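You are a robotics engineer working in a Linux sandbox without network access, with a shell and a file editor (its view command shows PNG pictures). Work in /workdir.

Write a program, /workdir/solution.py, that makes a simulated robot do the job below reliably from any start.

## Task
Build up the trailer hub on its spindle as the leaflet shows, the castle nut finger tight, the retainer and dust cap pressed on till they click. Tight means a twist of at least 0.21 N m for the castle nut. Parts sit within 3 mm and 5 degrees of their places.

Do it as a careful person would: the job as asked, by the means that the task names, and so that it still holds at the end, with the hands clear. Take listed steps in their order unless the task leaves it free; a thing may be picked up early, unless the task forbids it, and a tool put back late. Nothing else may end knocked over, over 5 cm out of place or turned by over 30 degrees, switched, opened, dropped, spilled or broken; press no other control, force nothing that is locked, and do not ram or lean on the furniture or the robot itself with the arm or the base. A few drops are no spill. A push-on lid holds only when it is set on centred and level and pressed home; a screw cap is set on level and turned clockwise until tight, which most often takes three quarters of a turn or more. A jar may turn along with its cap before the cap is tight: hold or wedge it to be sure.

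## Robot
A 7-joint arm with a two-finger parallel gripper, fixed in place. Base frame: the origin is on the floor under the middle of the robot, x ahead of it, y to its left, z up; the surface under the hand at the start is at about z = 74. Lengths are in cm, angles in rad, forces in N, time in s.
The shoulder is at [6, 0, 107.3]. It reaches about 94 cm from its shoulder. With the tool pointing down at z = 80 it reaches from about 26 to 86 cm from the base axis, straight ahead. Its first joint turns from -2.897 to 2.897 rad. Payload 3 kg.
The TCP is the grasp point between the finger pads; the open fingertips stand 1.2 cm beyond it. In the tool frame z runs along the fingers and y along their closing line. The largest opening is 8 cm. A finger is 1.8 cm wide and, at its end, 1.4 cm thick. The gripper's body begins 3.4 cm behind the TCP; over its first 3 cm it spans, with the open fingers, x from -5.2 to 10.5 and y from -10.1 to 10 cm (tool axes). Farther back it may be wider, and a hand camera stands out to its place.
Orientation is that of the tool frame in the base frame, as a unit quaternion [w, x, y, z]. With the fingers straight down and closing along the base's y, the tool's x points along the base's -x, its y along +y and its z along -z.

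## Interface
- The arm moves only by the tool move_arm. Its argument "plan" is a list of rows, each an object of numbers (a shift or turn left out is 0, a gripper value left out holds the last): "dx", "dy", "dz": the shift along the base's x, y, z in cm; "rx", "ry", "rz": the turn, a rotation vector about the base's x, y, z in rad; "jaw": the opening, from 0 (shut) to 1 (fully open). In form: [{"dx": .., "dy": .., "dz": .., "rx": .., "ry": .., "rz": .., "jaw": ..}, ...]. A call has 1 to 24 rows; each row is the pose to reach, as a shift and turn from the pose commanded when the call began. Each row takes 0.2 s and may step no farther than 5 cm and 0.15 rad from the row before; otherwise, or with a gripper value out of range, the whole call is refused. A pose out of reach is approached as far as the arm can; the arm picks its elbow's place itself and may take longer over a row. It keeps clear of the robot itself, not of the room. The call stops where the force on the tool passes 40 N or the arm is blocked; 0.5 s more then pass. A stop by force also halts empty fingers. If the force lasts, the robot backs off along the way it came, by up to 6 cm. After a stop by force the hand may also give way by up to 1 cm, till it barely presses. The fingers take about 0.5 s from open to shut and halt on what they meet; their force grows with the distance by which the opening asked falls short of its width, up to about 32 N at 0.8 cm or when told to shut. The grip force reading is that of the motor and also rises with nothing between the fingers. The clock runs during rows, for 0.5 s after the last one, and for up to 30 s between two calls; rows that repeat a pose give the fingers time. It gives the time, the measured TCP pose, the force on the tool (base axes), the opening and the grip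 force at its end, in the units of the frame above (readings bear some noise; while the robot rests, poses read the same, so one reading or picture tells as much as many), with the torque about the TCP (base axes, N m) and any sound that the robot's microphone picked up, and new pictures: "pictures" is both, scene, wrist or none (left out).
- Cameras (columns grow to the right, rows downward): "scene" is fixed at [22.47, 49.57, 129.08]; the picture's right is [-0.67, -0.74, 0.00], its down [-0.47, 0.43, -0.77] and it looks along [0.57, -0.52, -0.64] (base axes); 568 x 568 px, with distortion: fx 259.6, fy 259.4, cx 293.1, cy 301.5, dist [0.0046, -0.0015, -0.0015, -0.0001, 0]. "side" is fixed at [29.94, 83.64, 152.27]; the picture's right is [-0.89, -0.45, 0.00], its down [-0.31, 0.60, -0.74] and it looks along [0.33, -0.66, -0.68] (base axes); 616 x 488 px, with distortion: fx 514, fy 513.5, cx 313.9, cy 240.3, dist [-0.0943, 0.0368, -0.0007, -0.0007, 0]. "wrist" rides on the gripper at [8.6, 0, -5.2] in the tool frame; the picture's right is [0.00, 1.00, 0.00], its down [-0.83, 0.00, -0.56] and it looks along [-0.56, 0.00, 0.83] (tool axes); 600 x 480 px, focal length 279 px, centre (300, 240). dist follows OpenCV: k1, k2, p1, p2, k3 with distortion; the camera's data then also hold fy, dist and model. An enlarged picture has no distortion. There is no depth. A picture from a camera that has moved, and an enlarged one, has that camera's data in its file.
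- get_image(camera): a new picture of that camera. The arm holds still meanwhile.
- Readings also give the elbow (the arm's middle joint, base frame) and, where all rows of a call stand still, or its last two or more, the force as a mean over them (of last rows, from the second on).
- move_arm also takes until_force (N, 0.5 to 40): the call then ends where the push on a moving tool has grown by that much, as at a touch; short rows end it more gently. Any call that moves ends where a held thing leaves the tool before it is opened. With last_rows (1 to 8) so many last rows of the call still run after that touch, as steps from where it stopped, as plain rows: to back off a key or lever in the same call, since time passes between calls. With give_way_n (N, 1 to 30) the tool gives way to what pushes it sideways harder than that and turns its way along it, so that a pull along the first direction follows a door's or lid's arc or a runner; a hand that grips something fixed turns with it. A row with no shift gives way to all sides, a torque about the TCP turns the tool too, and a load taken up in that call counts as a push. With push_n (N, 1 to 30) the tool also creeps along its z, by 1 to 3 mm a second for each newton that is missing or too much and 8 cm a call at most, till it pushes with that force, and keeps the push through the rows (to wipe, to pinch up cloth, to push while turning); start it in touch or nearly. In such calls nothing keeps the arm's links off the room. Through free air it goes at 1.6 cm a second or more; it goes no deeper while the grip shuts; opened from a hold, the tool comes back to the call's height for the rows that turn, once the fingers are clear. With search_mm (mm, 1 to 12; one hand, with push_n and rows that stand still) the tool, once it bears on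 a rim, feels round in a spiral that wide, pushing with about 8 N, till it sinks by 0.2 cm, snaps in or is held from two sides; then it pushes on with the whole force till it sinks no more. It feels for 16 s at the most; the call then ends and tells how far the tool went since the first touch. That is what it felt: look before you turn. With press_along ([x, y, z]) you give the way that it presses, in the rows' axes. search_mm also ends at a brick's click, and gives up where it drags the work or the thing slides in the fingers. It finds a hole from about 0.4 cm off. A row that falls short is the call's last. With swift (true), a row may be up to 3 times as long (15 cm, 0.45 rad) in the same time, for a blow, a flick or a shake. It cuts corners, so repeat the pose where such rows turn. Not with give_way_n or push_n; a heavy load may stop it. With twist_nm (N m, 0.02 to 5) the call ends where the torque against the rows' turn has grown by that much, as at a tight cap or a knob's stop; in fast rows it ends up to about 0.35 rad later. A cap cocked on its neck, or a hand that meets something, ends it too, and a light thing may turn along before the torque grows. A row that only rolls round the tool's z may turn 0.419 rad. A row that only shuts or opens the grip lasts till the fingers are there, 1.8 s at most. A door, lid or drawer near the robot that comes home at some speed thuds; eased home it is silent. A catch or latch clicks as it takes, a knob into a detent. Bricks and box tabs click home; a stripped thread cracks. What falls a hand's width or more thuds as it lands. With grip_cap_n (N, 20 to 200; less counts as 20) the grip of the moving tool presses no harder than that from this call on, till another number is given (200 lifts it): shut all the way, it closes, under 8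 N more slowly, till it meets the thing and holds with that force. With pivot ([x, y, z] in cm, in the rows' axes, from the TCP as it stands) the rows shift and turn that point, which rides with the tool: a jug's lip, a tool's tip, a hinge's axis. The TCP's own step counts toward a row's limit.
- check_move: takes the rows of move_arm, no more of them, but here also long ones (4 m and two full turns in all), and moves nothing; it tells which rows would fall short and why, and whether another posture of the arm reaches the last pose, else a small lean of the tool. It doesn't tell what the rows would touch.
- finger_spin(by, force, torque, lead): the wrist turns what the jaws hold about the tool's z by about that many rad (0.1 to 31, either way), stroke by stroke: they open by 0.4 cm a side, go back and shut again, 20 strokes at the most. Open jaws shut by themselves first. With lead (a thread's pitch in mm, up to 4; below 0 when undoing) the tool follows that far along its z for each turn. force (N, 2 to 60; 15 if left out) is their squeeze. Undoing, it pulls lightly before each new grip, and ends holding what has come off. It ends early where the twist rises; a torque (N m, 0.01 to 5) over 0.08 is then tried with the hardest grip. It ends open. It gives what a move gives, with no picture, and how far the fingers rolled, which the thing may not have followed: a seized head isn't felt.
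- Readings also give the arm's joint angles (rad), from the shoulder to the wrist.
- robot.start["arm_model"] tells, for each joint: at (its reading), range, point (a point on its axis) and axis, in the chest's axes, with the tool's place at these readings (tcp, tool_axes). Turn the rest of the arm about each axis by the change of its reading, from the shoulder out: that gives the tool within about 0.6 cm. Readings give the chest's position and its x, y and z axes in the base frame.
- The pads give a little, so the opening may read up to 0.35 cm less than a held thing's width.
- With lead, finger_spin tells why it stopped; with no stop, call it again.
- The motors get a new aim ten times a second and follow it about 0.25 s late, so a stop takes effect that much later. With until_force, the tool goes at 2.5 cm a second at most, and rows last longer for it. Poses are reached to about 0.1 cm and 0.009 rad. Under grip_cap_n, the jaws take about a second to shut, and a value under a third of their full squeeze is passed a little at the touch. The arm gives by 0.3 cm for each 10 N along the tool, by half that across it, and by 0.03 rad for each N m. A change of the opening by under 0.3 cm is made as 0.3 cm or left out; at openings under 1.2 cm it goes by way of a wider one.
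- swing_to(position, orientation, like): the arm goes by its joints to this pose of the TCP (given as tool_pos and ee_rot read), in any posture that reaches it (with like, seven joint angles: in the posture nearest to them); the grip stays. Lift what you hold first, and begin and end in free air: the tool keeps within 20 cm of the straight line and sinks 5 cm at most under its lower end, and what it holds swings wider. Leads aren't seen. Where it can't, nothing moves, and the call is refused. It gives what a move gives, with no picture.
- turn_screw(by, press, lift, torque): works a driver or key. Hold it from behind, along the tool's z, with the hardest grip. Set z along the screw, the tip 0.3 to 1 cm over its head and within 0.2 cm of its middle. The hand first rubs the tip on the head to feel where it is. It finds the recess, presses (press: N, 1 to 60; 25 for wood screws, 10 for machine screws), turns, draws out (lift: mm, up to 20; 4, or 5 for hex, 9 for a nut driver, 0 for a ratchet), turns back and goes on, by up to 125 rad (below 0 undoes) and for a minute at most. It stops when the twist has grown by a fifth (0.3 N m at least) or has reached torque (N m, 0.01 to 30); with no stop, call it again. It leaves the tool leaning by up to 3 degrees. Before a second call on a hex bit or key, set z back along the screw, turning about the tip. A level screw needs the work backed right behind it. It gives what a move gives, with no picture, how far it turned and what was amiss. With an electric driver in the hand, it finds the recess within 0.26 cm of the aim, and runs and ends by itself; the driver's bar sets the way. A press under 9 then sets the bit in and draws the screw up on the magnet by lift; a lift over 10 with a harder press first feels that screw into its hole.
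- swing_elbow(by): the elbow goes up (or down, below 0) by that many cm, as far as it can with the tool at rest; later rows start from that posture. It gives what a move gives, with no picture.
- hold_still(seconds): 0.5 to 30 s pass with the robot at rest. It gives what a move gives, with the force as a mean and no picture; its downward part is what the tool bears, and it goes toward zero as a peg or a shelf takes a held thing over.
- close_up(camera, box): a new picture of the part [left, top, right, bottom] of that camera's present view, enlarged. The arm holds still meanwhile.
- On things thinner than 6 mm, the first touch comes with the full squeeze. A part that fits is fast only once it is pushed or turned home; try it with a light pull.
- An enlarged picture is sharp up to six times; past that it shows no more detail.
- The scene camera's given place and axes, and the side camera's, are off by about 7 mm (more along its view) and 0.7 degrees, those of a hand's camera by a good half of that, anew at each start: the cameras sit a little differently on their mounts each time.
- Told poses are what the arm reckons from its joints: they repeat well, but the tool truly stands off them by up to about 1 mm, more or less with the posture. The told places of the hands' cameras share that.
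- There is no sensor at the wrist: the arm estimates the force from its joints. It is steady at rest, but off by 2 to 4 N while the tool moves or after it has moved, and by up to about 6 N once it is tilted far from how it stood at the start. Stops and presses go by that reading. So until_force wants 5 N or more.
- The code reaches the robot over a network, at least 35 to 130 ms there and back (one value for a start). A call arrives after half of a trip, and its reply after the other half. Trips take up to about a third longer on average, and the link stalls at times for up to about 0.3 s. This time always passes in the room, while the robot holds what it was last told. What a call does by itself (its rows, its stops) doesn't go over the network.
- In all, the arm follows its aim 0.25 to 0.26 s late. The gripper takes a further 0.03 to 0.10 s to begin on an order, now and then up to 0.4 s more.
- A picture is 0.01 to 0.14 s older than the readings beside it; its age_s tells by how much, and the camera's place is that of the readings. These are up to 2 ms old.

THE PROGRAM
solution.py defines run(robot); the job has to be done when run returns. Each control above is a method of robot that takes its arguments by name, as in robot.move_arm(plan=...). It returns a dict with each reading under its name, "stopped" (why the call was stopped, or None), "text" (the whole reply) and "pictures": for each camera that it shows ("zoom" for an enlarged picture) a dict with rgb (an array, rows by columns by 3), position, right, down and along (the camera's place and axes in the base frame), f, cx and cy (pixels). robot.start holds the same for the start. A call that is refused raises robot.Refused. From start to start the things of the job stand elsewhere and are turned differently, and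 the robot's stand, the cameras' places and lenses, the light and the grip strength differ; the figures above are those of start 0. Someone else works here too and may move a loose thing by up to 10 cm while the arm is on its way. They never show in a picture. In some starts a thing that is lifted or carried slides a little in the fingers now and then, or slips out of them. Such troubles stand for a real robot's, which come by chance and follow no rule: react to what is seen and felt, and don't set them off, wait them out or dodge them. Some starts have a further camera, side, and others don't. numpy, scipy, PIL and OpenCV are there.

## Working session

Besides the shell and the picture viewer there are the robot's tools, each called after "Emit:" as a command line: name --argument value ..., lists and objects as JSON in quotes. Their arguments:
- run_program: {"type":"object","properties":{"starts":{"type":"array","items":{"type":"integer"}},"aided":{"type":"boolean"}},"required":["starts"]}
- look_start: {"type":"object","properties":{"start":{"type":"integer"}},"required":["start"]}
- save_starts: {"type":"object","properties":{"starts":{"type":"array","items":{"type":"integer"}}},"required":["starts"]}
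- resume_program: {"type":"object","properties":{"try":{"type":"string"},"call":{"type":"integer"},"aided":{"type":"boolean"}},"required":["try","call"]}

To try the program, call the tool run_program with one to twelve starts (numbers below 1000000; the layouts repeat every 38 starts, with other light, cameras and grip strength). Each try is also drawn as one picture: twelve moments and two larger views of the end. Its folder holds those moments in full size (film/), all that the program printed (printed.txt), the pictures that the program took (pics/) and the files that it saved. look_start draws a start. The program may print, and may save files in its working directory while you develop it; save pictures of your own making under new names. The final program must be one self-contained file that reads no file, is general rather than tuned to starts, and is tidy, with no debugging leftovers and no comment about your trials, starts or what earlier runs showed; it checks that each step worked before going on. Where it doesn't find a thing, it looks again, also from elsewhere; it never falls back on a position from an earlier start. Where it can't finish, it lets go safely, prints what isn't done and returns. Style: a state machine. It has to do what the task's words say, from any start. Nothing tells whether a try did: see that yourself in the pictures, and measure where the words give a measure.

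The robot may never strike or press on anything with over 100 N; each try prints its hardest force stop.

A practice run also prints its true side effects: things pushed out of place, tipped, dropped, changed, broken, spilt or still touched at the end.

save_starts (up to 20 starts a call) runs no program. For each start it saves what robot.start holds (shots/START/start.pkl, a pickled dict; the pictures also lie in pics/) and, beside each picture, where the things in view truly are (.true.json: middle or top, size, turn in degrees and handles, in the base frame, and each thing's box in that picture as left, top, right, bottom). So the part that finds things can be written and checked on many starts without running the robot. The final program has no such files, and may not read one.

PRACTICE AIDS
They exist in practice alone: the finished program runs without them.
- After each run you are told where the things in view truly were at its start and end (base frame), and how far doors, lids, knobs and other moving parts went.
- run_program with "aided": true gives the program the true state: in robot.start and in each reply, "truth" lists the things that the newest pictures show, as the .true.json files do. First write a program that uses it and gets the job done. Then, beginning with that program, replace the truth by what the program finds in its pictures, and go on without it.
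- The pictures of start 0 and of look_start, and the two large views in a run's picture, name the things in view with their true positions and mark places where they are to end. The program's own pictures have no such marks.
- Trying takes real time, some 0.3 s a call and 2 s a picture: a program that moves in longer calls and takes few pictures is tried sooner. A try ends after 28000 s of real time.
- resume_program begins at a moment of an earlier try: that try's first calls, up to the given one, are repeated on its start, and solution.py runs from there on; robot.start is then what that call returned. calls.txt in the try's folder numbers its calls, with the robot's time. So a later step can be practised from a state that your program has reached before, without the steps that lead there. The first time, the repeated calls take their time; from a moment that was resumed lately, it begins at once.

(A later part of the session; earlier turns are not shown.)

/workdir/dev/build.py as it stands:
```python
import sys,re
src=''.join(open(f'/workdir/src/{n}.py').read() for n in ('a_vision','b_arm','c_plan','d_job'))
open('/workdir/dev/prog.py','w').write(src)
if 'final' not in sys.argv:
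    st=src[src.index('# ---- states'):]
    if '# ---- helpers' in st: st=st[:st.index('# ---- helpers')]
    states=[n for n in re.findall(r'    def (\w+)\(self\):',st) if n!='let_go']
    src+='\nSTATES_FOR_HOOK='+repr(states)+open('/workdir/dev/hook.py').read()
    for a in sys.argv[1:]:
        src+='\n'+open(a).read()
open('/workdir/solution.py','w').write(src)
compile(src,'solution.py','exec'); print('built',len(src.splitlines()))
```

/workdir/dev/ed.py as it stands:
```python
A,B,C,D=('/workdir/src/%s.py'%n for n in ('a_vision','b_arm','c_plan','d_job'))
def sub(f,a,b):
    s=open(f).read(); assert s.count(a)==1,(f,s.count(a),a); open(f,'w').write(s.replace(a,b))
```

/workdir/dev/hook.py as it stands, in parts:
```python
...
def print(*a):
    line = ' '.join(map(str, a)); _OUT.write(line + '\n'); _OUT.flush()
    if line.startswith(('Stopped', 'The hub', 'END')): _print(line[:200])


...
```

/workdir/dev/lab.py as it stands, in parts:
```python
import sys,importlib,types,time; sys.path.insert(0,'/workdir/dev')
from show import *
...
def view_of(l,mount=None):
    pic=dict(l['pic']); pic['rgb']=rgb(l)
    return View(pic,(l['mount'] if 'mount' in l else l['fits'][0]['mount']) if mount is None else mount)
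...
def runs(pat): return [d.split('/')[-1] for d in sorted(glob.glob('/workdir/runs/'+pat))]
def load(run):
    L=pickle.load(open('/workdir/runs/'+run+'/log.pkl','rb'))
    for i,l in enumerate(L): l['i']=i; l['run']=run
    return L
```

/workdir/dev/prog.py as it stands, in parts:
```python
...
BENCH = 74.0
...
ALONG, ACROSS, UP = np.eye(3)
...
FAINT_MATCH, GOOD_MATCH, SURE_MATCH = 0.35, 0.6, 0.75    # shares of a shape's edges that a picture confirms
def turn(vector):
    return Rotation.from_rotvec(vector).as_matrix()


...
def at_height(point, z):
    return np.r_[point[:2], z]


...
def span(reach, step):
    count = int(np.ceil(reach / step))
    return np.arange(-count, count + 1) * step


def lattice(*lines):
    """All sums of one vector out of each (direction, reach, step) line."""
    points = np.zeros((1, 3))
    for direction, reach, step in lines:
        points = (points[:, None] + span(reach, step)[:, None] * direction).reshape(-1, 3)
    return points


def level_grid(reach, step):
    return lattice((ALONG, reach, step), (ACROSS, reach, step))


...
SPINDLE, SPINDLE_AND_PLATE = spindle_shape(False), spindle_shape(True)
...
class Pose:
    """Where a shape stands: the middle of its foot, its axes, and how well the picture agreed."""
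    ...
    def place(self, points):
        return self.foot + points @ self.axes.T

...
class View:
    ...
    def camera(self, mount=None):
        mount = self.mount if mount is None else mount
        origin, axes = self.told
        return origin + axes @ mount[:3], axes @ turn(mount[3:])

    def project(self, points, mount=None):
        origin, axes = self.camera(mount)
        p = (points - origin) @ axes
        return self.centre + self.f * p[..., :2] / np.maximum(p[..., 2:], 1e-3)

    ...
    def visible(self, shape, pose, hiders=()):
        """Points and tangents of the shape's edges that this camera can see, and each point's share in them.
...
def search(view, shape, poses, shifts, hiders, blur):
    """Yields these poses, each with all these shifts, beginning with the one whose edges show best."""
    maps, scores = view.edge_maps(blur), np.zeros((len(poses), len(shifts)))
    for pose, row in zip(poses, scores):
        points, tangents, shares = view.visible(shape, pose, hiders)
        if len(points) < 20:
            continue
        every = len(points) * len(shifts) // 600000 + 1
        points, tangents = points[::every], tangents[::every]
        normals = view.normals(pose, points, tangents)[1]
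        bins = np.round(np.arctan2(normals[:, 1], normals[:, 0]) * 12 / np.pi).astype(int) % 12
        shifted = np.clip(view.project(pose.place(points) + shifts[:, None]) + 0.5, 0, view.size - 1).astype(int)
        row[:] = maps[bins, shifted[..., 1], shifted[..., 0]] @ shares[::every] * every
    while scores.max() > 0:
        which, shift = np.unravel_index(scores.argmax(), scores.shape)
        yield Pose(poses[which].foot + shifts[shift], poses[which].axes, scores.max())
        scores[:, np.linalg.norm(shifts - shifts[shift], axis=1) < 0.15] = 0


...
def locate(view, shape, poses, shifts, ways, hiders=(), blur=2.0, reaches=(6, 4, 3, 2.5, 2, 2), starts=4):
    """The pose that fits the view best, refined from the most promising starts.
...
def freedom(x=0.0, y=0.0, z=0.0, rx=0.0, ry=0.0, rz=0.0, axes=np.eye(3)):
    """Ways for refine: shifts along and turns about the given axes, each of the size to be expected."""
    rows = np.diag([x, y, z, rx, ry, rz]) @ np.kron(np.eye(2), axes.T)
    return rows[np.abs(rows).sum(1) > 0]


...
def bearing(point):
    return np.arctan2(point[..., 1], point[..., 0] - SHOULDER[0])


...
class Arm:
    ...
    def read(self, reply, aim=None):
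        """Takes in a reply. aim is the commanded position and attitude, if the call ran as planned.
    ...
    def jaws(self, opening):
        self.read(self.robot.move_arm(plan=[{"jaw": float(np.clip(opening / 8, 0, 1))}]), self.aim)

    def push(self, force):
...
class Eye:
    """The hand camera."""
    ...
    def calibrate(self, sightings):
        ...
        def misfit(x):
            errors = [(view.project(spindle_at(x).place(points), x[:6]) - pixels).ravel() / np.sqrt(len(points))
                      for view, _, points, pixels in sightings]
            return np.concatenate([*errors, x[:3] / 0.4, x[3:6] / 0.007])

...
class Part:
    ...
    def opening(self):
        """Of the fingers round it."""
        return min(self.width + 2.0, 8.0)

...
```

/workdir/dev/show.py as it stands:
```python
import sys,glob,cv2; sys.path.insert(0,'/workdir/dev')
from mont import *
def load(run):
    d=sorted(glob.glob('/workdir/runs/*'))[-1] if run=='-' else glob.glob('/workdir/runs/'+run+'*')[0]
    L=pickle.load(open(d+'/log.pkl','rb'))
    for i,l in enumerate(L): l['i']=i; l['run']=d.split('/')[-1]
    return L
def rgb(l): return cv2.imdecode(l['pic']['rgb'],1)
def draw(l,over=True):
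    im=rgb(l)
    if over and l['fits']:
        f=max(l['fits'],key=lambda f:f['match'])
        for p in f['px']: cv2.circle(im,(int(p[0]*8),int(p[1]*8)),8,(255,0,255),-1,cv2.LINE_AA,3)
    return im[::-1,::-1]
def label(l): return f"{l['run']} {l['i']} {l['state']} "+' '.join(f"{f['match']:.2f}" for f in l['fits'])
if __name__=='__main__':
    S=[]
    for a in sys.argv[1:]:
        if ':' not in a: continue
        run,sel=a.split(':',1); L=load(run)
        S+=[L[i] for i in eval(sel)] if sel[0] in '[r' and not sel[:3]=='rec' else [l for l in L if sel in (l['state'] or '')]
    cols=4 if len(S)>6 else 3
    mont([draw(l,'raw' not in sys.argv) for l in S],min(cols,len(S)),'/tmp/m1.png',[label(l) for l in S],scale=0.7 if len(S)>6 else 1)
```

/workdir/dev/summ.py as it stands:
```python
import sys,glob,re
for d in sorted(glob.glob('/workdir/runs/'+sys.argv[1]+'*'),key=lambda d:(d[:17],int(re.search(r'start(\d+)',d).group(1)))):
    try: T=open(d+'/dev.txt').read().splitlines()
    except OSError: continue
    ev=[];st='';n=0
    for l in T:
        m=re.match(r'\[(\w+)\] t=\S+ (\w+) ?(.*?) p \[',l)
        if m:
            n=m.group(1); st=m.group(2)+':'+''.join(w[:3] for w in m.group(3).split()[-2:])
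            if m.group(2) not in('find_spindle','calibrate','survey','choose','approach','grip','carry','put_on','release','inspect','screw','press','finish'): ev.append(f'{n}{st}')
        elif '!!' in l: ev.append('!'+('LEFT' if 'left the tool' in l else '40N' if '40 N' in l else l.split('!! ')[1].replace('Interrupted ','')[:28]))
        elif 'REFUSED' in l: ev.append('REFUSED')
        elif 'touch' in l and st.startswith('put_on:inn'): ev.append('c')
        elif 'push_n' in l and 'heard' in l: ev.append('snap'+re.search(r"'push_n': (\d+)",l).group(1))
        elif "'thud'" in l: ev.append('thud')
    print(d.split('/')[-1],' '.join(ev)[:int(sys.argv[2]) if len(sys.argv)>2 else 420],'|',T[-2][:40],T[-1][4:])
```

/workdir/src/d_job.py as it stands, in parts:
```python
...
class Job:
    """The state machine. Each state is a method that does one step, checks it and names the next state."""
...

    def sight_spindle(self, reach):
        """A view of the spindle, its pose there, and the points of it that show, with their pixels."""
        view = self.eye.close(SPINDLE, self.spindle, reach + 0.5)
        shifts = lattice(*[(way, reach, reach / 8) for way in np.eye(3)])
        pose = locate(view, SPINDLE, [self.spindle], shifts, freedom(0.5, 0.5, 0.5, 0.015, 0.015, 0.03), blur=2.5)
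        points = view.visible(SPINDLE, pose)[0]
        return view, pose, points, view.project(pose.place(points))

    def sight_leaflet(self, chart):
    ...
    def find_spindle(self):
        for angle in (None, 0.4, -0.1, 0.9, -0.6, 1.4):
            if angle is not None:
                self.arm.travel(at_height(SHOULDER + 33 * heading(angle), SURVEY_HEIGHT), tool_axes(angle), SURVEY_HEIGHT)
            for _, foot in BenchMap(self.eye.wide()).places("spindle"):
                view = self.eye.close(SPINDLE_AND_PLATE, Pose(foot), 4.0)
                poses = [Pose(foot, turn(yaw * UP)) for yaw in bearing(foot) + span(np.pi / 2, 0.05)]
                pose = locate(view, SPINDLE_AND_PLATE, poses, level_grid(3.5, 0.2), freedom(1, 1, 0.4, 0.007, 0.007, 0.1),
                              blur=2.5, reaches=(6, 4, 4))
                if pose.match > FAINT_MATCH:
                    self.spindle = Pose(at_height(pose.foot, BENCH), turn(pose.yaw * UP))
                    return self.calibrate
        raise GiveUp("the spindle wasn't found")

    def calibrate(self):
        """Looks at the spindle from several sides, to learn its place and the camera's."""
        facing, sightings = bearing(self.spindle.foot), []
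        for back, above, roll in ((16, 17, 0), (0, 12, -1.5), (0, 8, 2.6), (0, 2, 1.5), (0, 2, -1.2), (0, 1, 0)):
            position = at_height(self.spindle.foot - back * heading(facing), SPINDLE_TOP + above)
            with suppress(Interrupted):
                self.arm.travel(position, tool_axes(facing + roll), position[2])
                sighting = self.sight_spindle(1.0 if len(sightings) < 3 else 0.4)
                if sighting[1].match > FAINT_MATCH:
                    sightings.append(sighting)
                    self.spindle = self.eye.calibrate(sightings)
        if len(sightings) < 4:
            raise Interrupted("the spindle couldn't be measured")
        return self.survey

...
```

```bash
cd /workdir && python dev/summ.py 086 220; grep -n "limit" -B12 -A14 runs/086_start85/dev.txt | cut -c1-220
```

```text
086_start77 snap30 snap20 | The hub is built up. t 451.4 calls 217 pictures 57 cpu 42
086_start78 !the fingers missed the part 36recover:gresea c 101set_down:casnut 122set_down:whehub snap30 snap20 | The hub is built up. t 546.7 calls 277 pictures 71 cpu 54
086_start79 !the spindle couldn't be meas 16recover:gresea !the spindle couldn't be meas 34recover:gresea !the spindle couldn't be meas 52recover:gresea !the spindle couldn't be meas 70recover:gresea !the spindle couldn't be meas 88 | Stopped: the grease seal couldn't be fit t 721.1 calls 378 pictures 169 cpu 151
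086_start80 38set_down:gresea c 109set_down:casnut snap30 snap30 | The hub is built up. t 545.6 calls 267 pictures 67 cpu 51
086_start81 60set_down:whehub 81set_down:innbea thud !LEFT 82recover:innbea 97set_down:innbea !the part isn't there 114recover:innbea snap30 snap20 | The hub is built up. t 578.6 calls 284 pictures 73 cpu 54
086_start82 83set_down:nutret !LEFT 173recover:casnut snap30 snap30 | The hub is built up. t 498.0 calls 253 pictures 65 cpu 47
086_start83 c 91set_down:whehub snap30 snap20 | The hub is built up. t 524.8 calls 244 pictures 63 cpu 49
086_start84 !LEFT 61recover:innbea thud !LEFT 146recover:spiwas !LEFT 162recover:spiwas snap30 snap20 | The hub is built up. t 517.8 calls 265 pictures 69 cpu 51
086_start85 !the part isn't there 57recover:innbea thud !LEFT 74recover:innbea 97recover:innbea 97set_down:innbea !LEFT 141recover:whehub snap20 snap10 | The hub is built up. t 564.0 calls 286 pictures 76 cpu 61
086_start86 61set_down:innbea c c snap30 snap20 | The hub is built up. t 511.5 calls 244 pictures 63 cpu 47
51-[72] t=110.0 carry inner bearing p [41.4  56.12 77.17] op 4.26 held [0.06 0.   1.25] [-0. -0. -1.]
52-      74 move_arm {} p [53.78, 41.06, 91.99] F [1.6, 1.3, -3.0] op 0.0 {'row 5: the held thing left the tool', 'heard': 'thud'}
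53-   !! Interrupted stopped in row 5: the held thing left the tool; the commanded pose is now the measured one
54-[74] t=113.0 recover inner bearing p [53.78 41.06 91.99] op 0.0 held [0.06 0.   1.25] [-0. -0. -1.]
55-[76] t=115.0 survey inner bearing p [53.74 41.06 93.15] op 6.7
56-    fit[30] NARROW_END_UP [49.97 45.34 74.06] tilt 0.0 m 0.90 
57-[79] t=117.2 choose inner bearing p [ 38.96  29.98 109.96] op 6.7
58-[79] t=117.2 approach inner bearing p [ 38.96  29.98 109.96] op 6.7
59-    fit[31] NARROW_END_UP [50.04 45.36 73.95] tilt 0.0 m 0.94 
60-    grasp roll -0.00 tilt -0.00 shift [0.   0.   0.25] cost 0.0 direct True
61-[83] t=122.6 grip inner bearing p [49.93 45.31 82.05] op 6.41
62-    fit[32] NARROW_END_UP [50.01 45.41 73.95] tilt 0.0 m 0.98 
63:      88 move_arm {} p [49.99, 45.48, 75.24] F [-1.1, 2.5, 1.0] op 4.61 {'row 1: the force on the tool passed its limit at 40 N (the readings 
64-[89] t=131.1 carry inner bearing p [49.99 45.53 77.17] op 4.61 held [ 0.04 -0.    1.29] [-0.  0. -1.]
65-    fit[33] NARROW_END_UP [63.48 30.45 90.38] tilt 19.3 m 0.22 
66-    fit[34] NARROW_END_UP [62.92 29.33 90.9 ] tilt 23.3 m 0.06 
67-    fit[35] NARROW_END_UP [61.95 30.52 97.11] tilt 18.3 m 0.17 
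68-[97] t=145.9 recover inner bearing p [62.97 30.03 98.14] op 4.61 held [ 0.04 -0.    1.29] [-0.  0. -1.]
69-[97] t=145.9 set_down inner bearing p [62.97 30.03 98.14] op 4.61 held [ 0.04 -0.    1.29] [-0.  0. -1.]
70-      100 move_arm {'until_force': 6} p [41.36, 34.91, 75.23] F [0.3, 1.7, 1.5] op 4.61 {"row 15: touch; the commanded pose now lies on the row's line, as far
71-[103] t=158.3 survey inner bearing p [41.32 34.92 78.16] op 6.7
72-    fit[37] NARROW_END_UP [49.89 45.4  74.07] tilt 0.0 m 0.89 
73-[107] t=162.1 choose inner bearing p [ 38.92  29.98 110.02] op 6.7
74-[107] t=162.1 approach inner bearing p [ 38.92  29.98 110.02] op 6.7
75-    fit[38] NARROW_END_UP [49.95 45.47 73.99] tilt 0.0 m 0.94 
76-    grasp roll -0.00 tilt -0.00 shift [0.   0.   0.25] cost 0.0 direct True
77-[111] t=167.5 grip inner bearing p [49.83 45.39 82.05] op 6.41
```

View /workdir/runs/086_start79/film.png

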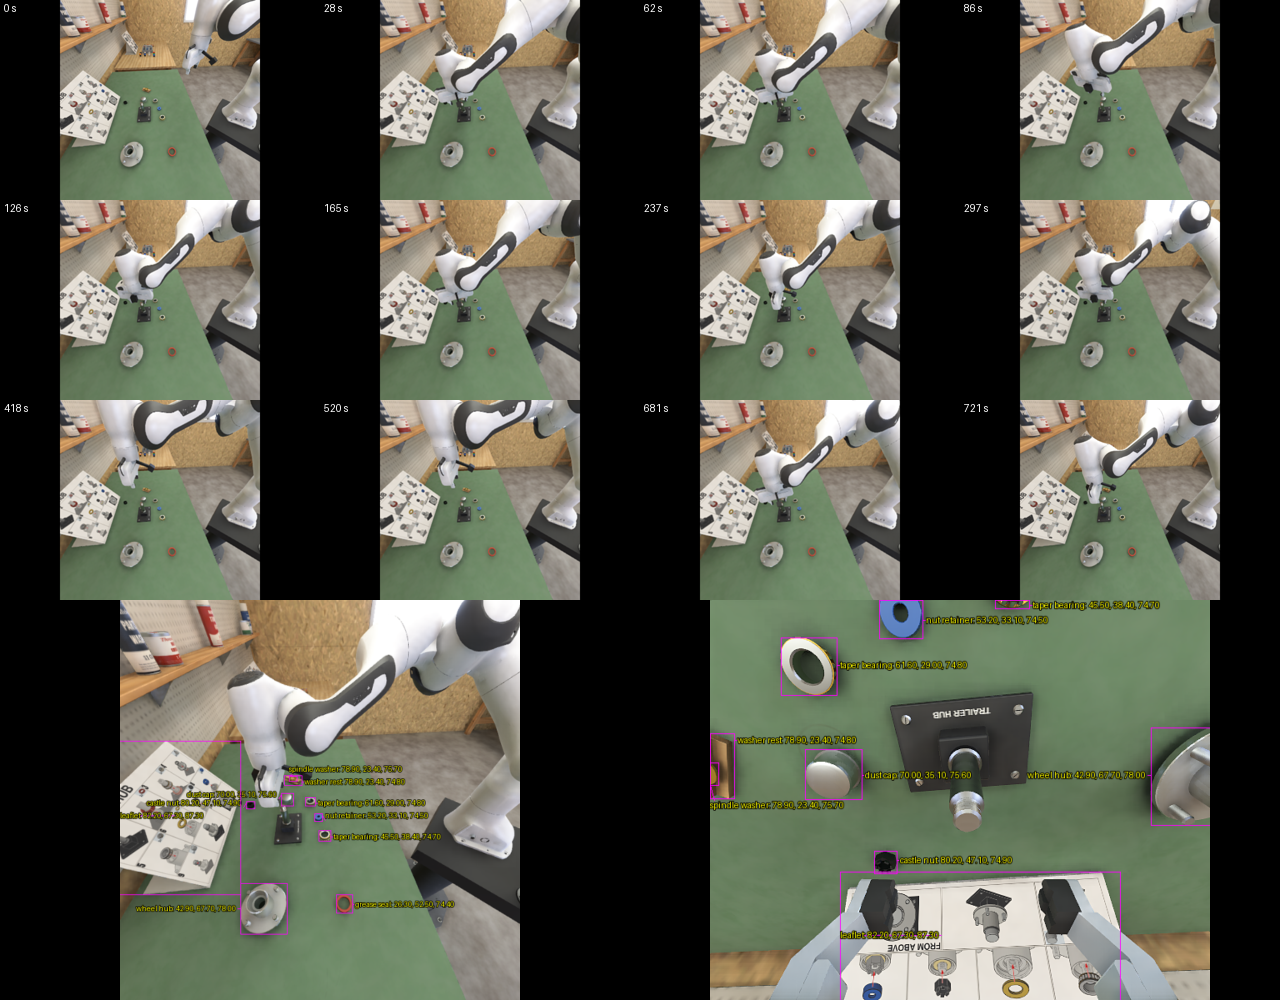

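```bash
cd /workdir && grep -h "mount" runs/0[5-8]*/dev.txt | sort -u | awk '{$1=$1};1' | cut -c1-80 | awk 'NR%1==0' | python -c "
import sys,re,numpy as np
M=np.array([[float(x) for x in re.findall(r'-?\d+\.\d*',l)[:6]] for l in sys.stdin]); print(len(M)); print(M.std(0).round(2),np.abs(M).max(0))
"; grep -h "fit\[[3-8]\] SPINDLE " runs/0[4-8]*/dev.txt | awk '{print $NF}' | sort -n | uniq -c | awk '{printf "%s:%s ",$2,$1}'; echo;  grep -h "SPINDLE_AND" runs/0[4-8]*/dev.txt | awk '{print $NF}' | sort -n | uniq -c | awk '{printf "%s:%s ",$2,$1}'; ls runs | wc -l; du -sh runs
```

```text
49
[0.22 0.33 0.74 0.42 0.19 0.34] [0.56 0.57 1.21 0.89 0.54 0.91]
0.23:1 0.24:1 0.27:1 0.38:1 0.43:1 0.67:1 0.70:1 0.74:2 0.75:1 0.76:3 0.77:4 0.78:8 0.79:2 0.80:11 0.81:15 0.82:11 0.83:18 0.84:17 0.85:14 0.86:12 0.87:22 0.88:24 0.89:13 0.90:20 0.91:15 0.92:5 0.93:11 0.94:5 0.95:13 0.96:3 0.97:3 
0.18:1 0.19:1 0.20:1 0.21:5 0.22:2 0.23:3 0.25:2 0.26:3 0.62:3 0.64:1 0.65:1 0.66:1 0.67:1 0.74:2 0.75:2 0.76:1 0.77:3 0.78:5 0.79:2 0.80:2 0.81:3 0.82:3 0.83:3 0.84:2 0.85:4 0.86:4 0.87:3 0.88:1 0.89:1 0.94:1 0.95:8 0.96:7 0.97:3 0.98:1 139
6.3G	runs
```

```bash
cd /workdir && cat > /tmp/e1.py <<'EOF'
import sys; sys.path.insert(0,'/workdir/dev')
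from ed import *
sub(D,'''    def sight_spindle(self, reach):
        """A view of the spindle, its pose there, and the points of it that show, with their pixels."""
        view = self.eye.close(SPINDLE, self.spindle, reach + 0.5)
        shifts = lattice(*[(way, reach, reach / 8) for way in np.eye(3)])
        pose = locate(view, SPINDLE, [self.spindle], shifts, freedom(0.5, 0.5, 0.5, 0.015, 0.015, 0.03), blur=2.5)
        points = view.visible(SPINDLE, pose)[0]
        return view, pose, points, view.project(pose.place(points))
''','''    def sight_spindle(self):
        """A view of the spindle, its pose there, and the points of it that show, with their pixels; or None."""
        for reach, step in ((0.8, 0.08), (3.0, 0.15)):
            view = self.eye.close(SPINDLE, self.spindle, reach + 0.5)
            right, down, along = view.camera()[1].T
            shifts = lattice((right, reach, step), (down, reach, step), (along, reach, 2.5 * step))
            pose = locate(view, SPINDLE, [self.spindle], shifts, freedom(0.5, 0.5, 0.5, 0.015, 0.015, 0.03), blur=2.5)
            if pose.match > GOOD_MATCH:
                points = view.visible(SPINDLE, pose)[0]
                return view, pose, points, view.project(pose.place(points))
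        return None
''')
sub(D,'''                sighting = self.sight_spindle(1.0 if len(sightings) < 3 else 0.4)
                if sighting[1].match > FAINT_MATCH:
''','''                sighting = self.sight_spindle()
                if sighting:
''')
sub(B,"x[:3] / 0.4, x[3:6] / 0.007]","x[:3] / [0.35, 0.35, 0.75], x[3:6] / 0.005]")
sub(A,"every = len(points) * len(shifts) // 600000 + 1","every = min(len(points) * len(shifts) // 600000, len(points) // 50) + 1")
sub(B,'''        self.read(self.robot.move_arm(plan=[{"jaw": float(np.clip(opening / 8, 0, 1))}]), self.aim)
''','''        """Sets the opening. A stop by force halts the fingers, so then it is asked for once more."""
        for _ in range(2):
            if not self.read(self.robot.move_arm(plan=[{"jaw": float(np.clip(opening / 8, 0, 1))}]), self.aim)["stopped"]:
                break
''')
EOF
python /tmp/e1.py && python dev/build.py && cat > /tmp/t6.py <<'EOF'
import sys; sys.path.insert(0,'/workdir/dev')
from lab import *
rs=runs('086_*')+runs('061_*')
rng=np.random.default_rng(int(sys.argv[1])+5)
for run in rs[int(sys.argv[1])::2]:
    L=load(run); cal=[l for l in L if (l['state'] or '').startswith('calibrate')][:6]; fs=[l for l in L if l['fits'] and l['fits'][0]['shape']=='SPINDLE_AND_PLATE']
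    first=max(fs[:3],key=lambda l:l['fits'][0]['match'])
    ref=[l for l in L if (l['state'] or '').startswith('survey')]
    for trial in range(2):
        err=np.zeros(6) if trial==0 else rng.normal(size=6)*[.4,.4,1.0,.006,.006,.006]
        mount=np.zeros(6)
        def V(l):
            v=view_of(l,mount); v.told=v.camera(err); return v
        j=Job.__new__(Job); j.eye=Eye.__new__(Eye); j.eye.mount=mount
        t0=time.time(); v=V(first); foot=first['fits'][0]['foot']
        poses = [Pose(foot, turn(yaw * UP)) for yaw in bearing(foot) + span(np.pi / 2, 0.05)]
        pose = locate(v, SPINDLE_AND_PLATE, [Pose(at_height(foot,BENCH),p.axes) for p in poses], level_grid(3.5, 0.2), freedom(1, 1, 0.4, 0.007, 0.007, 0.1), blur=2.5, reaches=(6, 4, 4))
        j.spindle=Pose(at_height(pose.foot,BENCH),turn(pose.yaw*UP)); S=[]; ms=['%.2f'%pose.match]
        for l in cal:
            n=[0]
            def close(*a): n[0]+=1; return V(l)
            j.eye.close=close
            s=j.sight_spindle()
            ms.append(('%.2f'%s[1].match if s else '----')+('*' if n[0]>1 else ' '))
            if s: S.append(s); j.spindle=j.eye.calibrate(S)
        print(run,trial,*ms,'sp',j.spindle.foot[:2],'m+err',(mount+err)*[1,1,1,100,100,100],'ref',ref and (ref[0]['spindle'][0][:2]),'t %.0f'%(time.time()-t0),flush=True)
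EOF
(python /tmp/t6.py 0 & python /tmp/t6.py 1; wait) | sort
```

```text
built 1631
061_start41 0 0.86 0.93  0.90  0.80  0.83  0.83  0.88  sp [58.78 44.53] m+err [-0.2   0.18  0.11 -0.3   0.   -0.08] ref [58.78 44.53] t 7
061_start41 1 0.85 0.94  0.90  0.78  0.83  0.83  0.88  sp [58.78 44.53] m+err [-0.19  0.18  0.11 -0.31 -0.02 -0.14] ref [58.78 44.53] t 6
061_start54 0 0.85 0.96  0.87  0.84  0.78  0.89  0.87  sp [68.03 20.07] m+err [-0.02 -0.06  0.94 -0.42  0.15  0.59] ref [68.03 20.06] t 7
061_start54 1 0.84 0.96  0.88  0.85  0.78  0.89  0.87  sp [68.03 20.07] m+err [-0.02 -0.06  0.94 -0.42  0.2   0.48] ref [68.03 20.06] t 7
061_start55 0 0.80 0.93  0.85  0.78  0.75  0.84  0.87  sp [62.97 35.06] m+err [-0.5  -0.45  0.34 -0.26  0.27 -0.  ] ref [62.98 35.06] t 6
061_start55 1 0.80 0.94  0.86  0.78  0.75  0.84  0.87  sp [62.98 35.06] m+err [-0.51 -0.47  0.33 -0.35  0.33  0.12] ref [62.98 35.06] t 7
061_start56 0 0.84 0.94  0.86  0.81  0.84  0.86  0.89  sp [ 62.97 -10.03] m+err [-0.27 -0.46 -0.16 -0.47 -0.04 -0.14] ref [ 62.97 -10.03] t 7
061_start56 1 0.67 0.92  0.86  0.81  0.84  0.86  0.89  sp [ 62.98 -10.04] m+err [-0.26 -0.46 -0.16 -0.49 -0.09  0.23] ref [ 62.97 -10.03] t 8
061_start57 0 0.86 0.92  0.90  0.81  0.84  0.86  0.90  sp [63.01 -0.01] m+err [ 0.03  0.01 -0.22  0.09  0.04 -0.44] ref [63.01 -0.01] t 7
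061_start57 1 0.87 0.92  0.90  0.82  0.84  0.86  0.90  sp [63.01 -0.  ] m+err [ 0.02  0.02 -0.22  0.09  0.09 -0.79] ref [63.01 -0.01] t 7
061_start76 0 0.82 0.93  0.88  0.88  0.85  0.90  0.84  sp [68.05 24.95] m+err [ 0.18  0.36  0.3  -0.17  0.35 -0.22] ref [68.05 24.95] t 10
061_start76 1 0.82 0.93  0.88  0.87  0.82  0.90  0.84  sp [68.05 24.94] m+err [ 0.18  0.37  0.31 -0.09  0.34 -0.1 ] ref [68.05 24.95] t 8
086_start77 0 0.85 0.93  0.84  0.83  0.75  0.88  0.87  sp [62.95 20.05] m+err [ 0.23 -0.35  0.01 -0.31 -0.28  0.4 ] ref [62.95 20.04] t 8
086_start77 1 0.84 0.93  0.84  0.83  0.76  0.87  0.87  sp [62.95 20.05] m+err [ 0.22 -0.35  0.02 -0.31 -0.21  0.39] ref [62.95 20.04] t 7
086_start78 0 0.83 0.93  0.90  0.92  0.85  0.93  0.88  sp [68.03 30.01] m+err [ 0.37 -0.15  0.92  0.37  0.52  0.05] ref [68.03 30.01] t 8
086_start78 1 0.44 0.77* 0.89  0.90  0.85  0.93  0.88  sp [68.03 30.01] m+err [ 0.34 -0.16  0.91  0.37  0.56  0.3 ] ref [68.03 30.01] t 10
086_start79 0 0.97 0.95  0.84  0.78  0.77  0.84  0.90  sp [58.7 44.6] m+err [-0.38 -0.56 -1.26  0.41 -0.05 -0.13] ref [] t 8
086_start79 1 0.51 0.95  0.84  0.77  0.77  0.84  0.91  sp [58.69 44.6 ] m+err [-0.39 -0.57 -1.24  0.48 -0.01 -0.35] ref [] t 9
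086_start80 0 0.85 0.95  0.88  0.84  0.82  0.90  0.86  sp [68.04 25.  ] m+err [0.19 0.13 0.39 0.52 0.27 0.4 ] ref [68.04 25.  ] t 8
086_start80 1 0.83 0.95  0.88  0.84  0.82  0.91  0.85  sp [68.03 25.  ] m+err [0.19 0.13 0.4  0.57 0.29 0.21] ref [68.04 25.  ] t 7
086_start81 0 0.79 0.97  0.88  0.82  0.78  0.91  0.88  sp [63.06 19.98] m+err [-0.37 -0.12  0.1  -0.59  0.19  0.14] ref [63.06 19.98] t 8
086_start81 1 0.79 0.97  0.88* 0.83  0.78  0.92  0.88  sp [63.06 19.98] m+err [-0.37 -0.13  0.08 -0.65  0.22 -0.08] ref [63.06 19.98] t 8
086_start82 0 0.86 0.95  0.83  0.82  0.83  0.87  0.88  sp [62.95 -0.02] m+err [0.14 0.11 0.01 0.06 0.23 0.02] ref [62.95 -0.02] t 7
086_start82 1 0.87 0.96  0.83  0.82  0.84  0.86  0.87  sp [62.95 -0.02] m+err [0.13 0.12 0.02 0.11 0.27 0.3 ] ref [62.95 -0.02] t 7
086_start83 0 0.84 0.95  0.87  0.81  0.82  0.90  0.89  sp [67.97 30.04] m+err [-0.1   0.09 -0.08 -0.13  0.01  0.06] ref [67.97 30.04] t 7
086_start83 1 0.79 0.95  0.87  0.82  0.81  0.90  0.89  sp [67.97 30.04] m+err [-0.1   0.09 -0.08 -0.1   0.03 -0.05] ref [67.97 30.04] t 6
086_start84 0 0.85 0.93  0.82  0.74  0.78  0.85  0.86  sp [63.05  9.99] m+err [ 0.27  0.33  0.81 -0.39  0.18  0.51] ref [63.05  9.98] t 7
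086_start84 1 0.78 0.92  0.82  0.73  0.78  0.85  0.86  sp [63.05  9.98] m+err [ 0.27  0.32  0.81 -0.41  0.19  0.56] ref [63.05  9.98] t 8
086_start85 0 0.75 0.94  0.90  0.84  0.82  0.86  0.91  sp [62.94 30.02] m+err [-0.05  0.58  0.59 -0.08 -0.15  0.  ] ref [62.94 30.02] t 7
086_start85 1 0.67 0.94  0.89  0.84  0.82  0.87  0.92  sp [62.94 30.02] m+err [-0.03  0.57  0.59 -0.08 -0.19 -0.01] ref [62.94 30.02] t 7
086_start86 0 0.82 0.95  0.91  0.83  0.85  0.89  0.88  sp [72.94 30.05] m+err [-0.21  0.13  0.34  0.05 -0.31 -0.78] ref [72.94 30.05] t 5
086_start86 1 0.81 0.95  0.91  0.84  0.86  0.91  0.88  sp [72.95 30.05] m+err [-0.22  0.12  0.34 -0.01 -0.24 -0.72] ref [72.94 30.05] t 5
```

```bash
cd /workdir && cat > /tmp/e1.py <<'EOF'
import sys; sys.path.insert(0,'/workdir/dev')
from ed import *
sub(D,'''                pose = locate(view, SPINDLE_AND_PLATE, poses, level_grid(3.5, 0.2), freedom(1, 1, 0.4, 0.007, 0.007, 0.1),
                              blur=2.5, reaches=(6, 4, 4))
''','''                shifts = lattice((ALONG, 3.5, 0.2), (ACROSS, 3.5, 0.2), (UP, 1.0, 1.0))
                pose = locate(view, SPINDLE_AND_PLATE, poses, shifts, freedom(1, 1, 1, 0.007, 0.007, 0.1),
                              blur=2.5, reaches=(6, 4, 4))
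''')
EOF
python /tmp/e1.py && python dev/build.py && sed -i 's/level_grid(3.5, 0.2), freedom(1, 1, 0.4,/lattice((ALONG, 3.5, 0.2), (ACROSS, 3.5, 0.2), (UP, 1.0, 1.0)), freedom(1, 1, 1,/' /tmp/t6.py && (python /tmp/t6.py 0 & python /tmp/t6.py 1; wait) | sort | cut -c1-90; sed -n '/^\[2[0-9]\]/,/^\[5[0-9]\]/p' runs/086_start78/dev.txt | cut -c1-200 | head -30
```

```text
built 1632
061_start41 0 0.85 0.93  0.90  0.79  0.82  0.83  0.88  sp [58.78 44.53] m+err [-0.2   0.18
061_start41 1 0.85 0.93  0.89  0.80  0.83  0.84  0.88  sp [58.78 44.53] m+err [-0.19  0.18
061_start54 0 0.83 0.96  0.87  0.85  0.78  0.88  0.88  sp [68.03 20.07] m+err [-0.02 -0.06
061_start54 1 0.84 0.96  0.87  0.85  0.81  0.88  0.87  sp [68.03 20.07] m+err [-0.02 -0.06
061_start55 0 0.80 0.93  0.84  0.78  0.76  0.84  0.87  sp [62.97 35.06] m+err [-0.5  -0.45
061_start55 1 0.80 0.93  0.85  0.78  0.75  0.84  0.86  sp [62.98 35.06] m+err [-0.51 -0.47
061_start56 0 0.84 0.93  0.86  0.81  0.84  0.86  0.89  sp [ 62.97 -10.03] m+err [-0.27 -0.
061_start56 1 0.84 0.94  0.86  0.81  0.84  0.86  0.89  sp [ 62.98 -10.04] m+err [-0.26 -0.
061_start57 0 0.87 0.92  0.90  0.81  0.84  0.86  0.90  sp [63.01 -0.01] m+err [ 0.03  0.01
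061_start57 1 0.86 0.92  0.90  0.81  0.84  0.86  0.90  sp [63.01 -0.  ] m+err [ 0.02  0.02
061_start76 0 0.82 0.93  0.88  0.87  0.82  0.90  0.84  sp [68.05 24.95] m+err [ 0.18  0.36
061_start76 1 0.82 0.93  0.88  0.87  0.85  0.90  0.84  sp [68.05 24.94] m+err [ 0.18  0.37
086_start77 0 0.83 0.93  0.83  0.83  0.76  0.86  0.86  sp [62.95 20.05] m+err [ 0.23 -0.35
086_start77 1 0.84 0.93  0.83  0.83  0.76  0.86  0.87  sp [62.95 20.05] m+err [ 0.22 -0.35
086_start78 0 0.82 0.93  0.90  0.92  0.84  0.93  0.89  sp [68.03 30.01] m+err [ 0.37 -0.15
086_start78 1 0.39 ----* 0.89* 0.91  0.85  0.93  0.88  sp [68.03 30.01] m+err [ 0.38 -0.16
086_start79 0 0.98 0.95  0.83  0.77  0.77  0.84  0.91  sp [58.7 44.6] m+err [-0.38 -0.56 -
086_start79 1 0.98 0.95  0.84  0.77  0.78  0.84  0.91  sp [58.69 44.6 ] m+err [-0.38 -0.57
086_start80 0 0.85 0.95  0.87  0.84  0.81  0.90  0.86  sp [68.04 25.  ] m+err [0.19 0.13 0
086_start80 1 0.84 0.95  0.88  0.84  0.81  0.91  0.85  sp [68.03 25.  ] m+err [0.19 0.13 0
086_start81 0 0.79 0.97  0.88  0.82  0.78  0.92  0.88  sp [63.06 19.98] m+err [-0.37 -0.12
086_start81 1 0.79 0.97  0.88* 0.82  0.78  0.92  0.87  sp [63.06 19.98] m+err [-0.37 -0.13
086_start82 0 0.86 0.94  0.85  0.82  0.84  0.86  0.88  sp [62.95 -0.02] m+err [0.14 0.11 0
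086_start82 1 0.79 0.97  0.85  0.82  0.83  0.88  0.87  sp [62.95 -0.02] m+err [0.13 0.12 0
086_start83 0 0.84 0.95  0.87  0.81  0.81  0.90  0.89  sp [67.97 30.04] m+err [-0.1   0.09
086_start83 1 0.79 0.95  0.89  0.82  0.81  0.90  0.89  sp [67.97 30.04] m+err [-0.1   0.09
086_start84 0 0.85 0.93  0.82  0.77  0.78  0.86  0.87  sp [63.05  9.99] m+err [ 0.27  0.33
086_start84 1 0.85 0.93  0.81  0.75  0.78  0.85  0.86  sp [63.05  9.99] m+err [ 0.27  0.32
086_start85 0 0.76 0.94  0.90  0.84  0.82  0.86  0.91  sp [62.94 30.02] m+err [-0.05  0.58
086_start85 1 0.75 0.94  0.90  0.84  0.82  0.86  0.91  sp [62.94 30.02] m+err [-0.03  0.57
086_start86 0 0.82 0.94  0.91  0.84  0.86  0.90  0.88  sp [72.94 30.05] m+err [-0.21  0.13
086_start86 1 0.82 0.95  0.91  0.83  0.86  0.90  0.87  sp [72.95 30.05] m+err [-0.22  0.12
[27] t=32.7 choose grease seal p [ 43.97  29.99 110.01] op 8.01
[27] t=32.7 approach grease seal p [ 43.97  29.99 110.01] op 8.01
    fit[18] SEAL [55.03 32.14 74.01] tilt 0.0 m 0.95 
    grasp roll 0.00 tilt -0.00 shift [0.  0.  0.9] cost 0.0 direct True
[31] t=43.9 grip grease seal p [54.97 32.15 82.46] op 6.61
    fit[19] SEAL [55.06 32.12 73.98] tilt 0.0 m 0.98 
   !! Interrupted the fingers missed the part
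[36] t=51.7 recover grease seal p [55.05 32.17 75.37] op 2.77
[38] t=54.5 survey grease seal p [55.09 32.1  93.07] op 6.94
    fit[21] SEAL [54.96 32.16 74.13] tilt 0.0 m 0.86 
[41] t=56.4 choose grease seal p [ 44.    29.95 110.  ] op 6.94
[41] t=56.4 approach grease seal p [ 44.    29.95 110.  ] op 6.94
    fit[22] SEAL [55.16 32.13 74.04] tilt 0.0 m 0.96 
    grasp roll 1.57 tilt -0.00 shift [0.  0.  0.9] cost 1.7 direct True
[45] t=64.4 grip grease seal p [54.96 32.18 82.43] op 6.64
    fit[23] SEAL [55.15 32.13 73.99] tilt 0.0 m 0.98 
[51] t=72.8 carry grease seal p [55.17 32.16 77.38] op 3.33 held [ 0.02 -0.    1.4 ] [ 0.    0.01 -1.  ]
```

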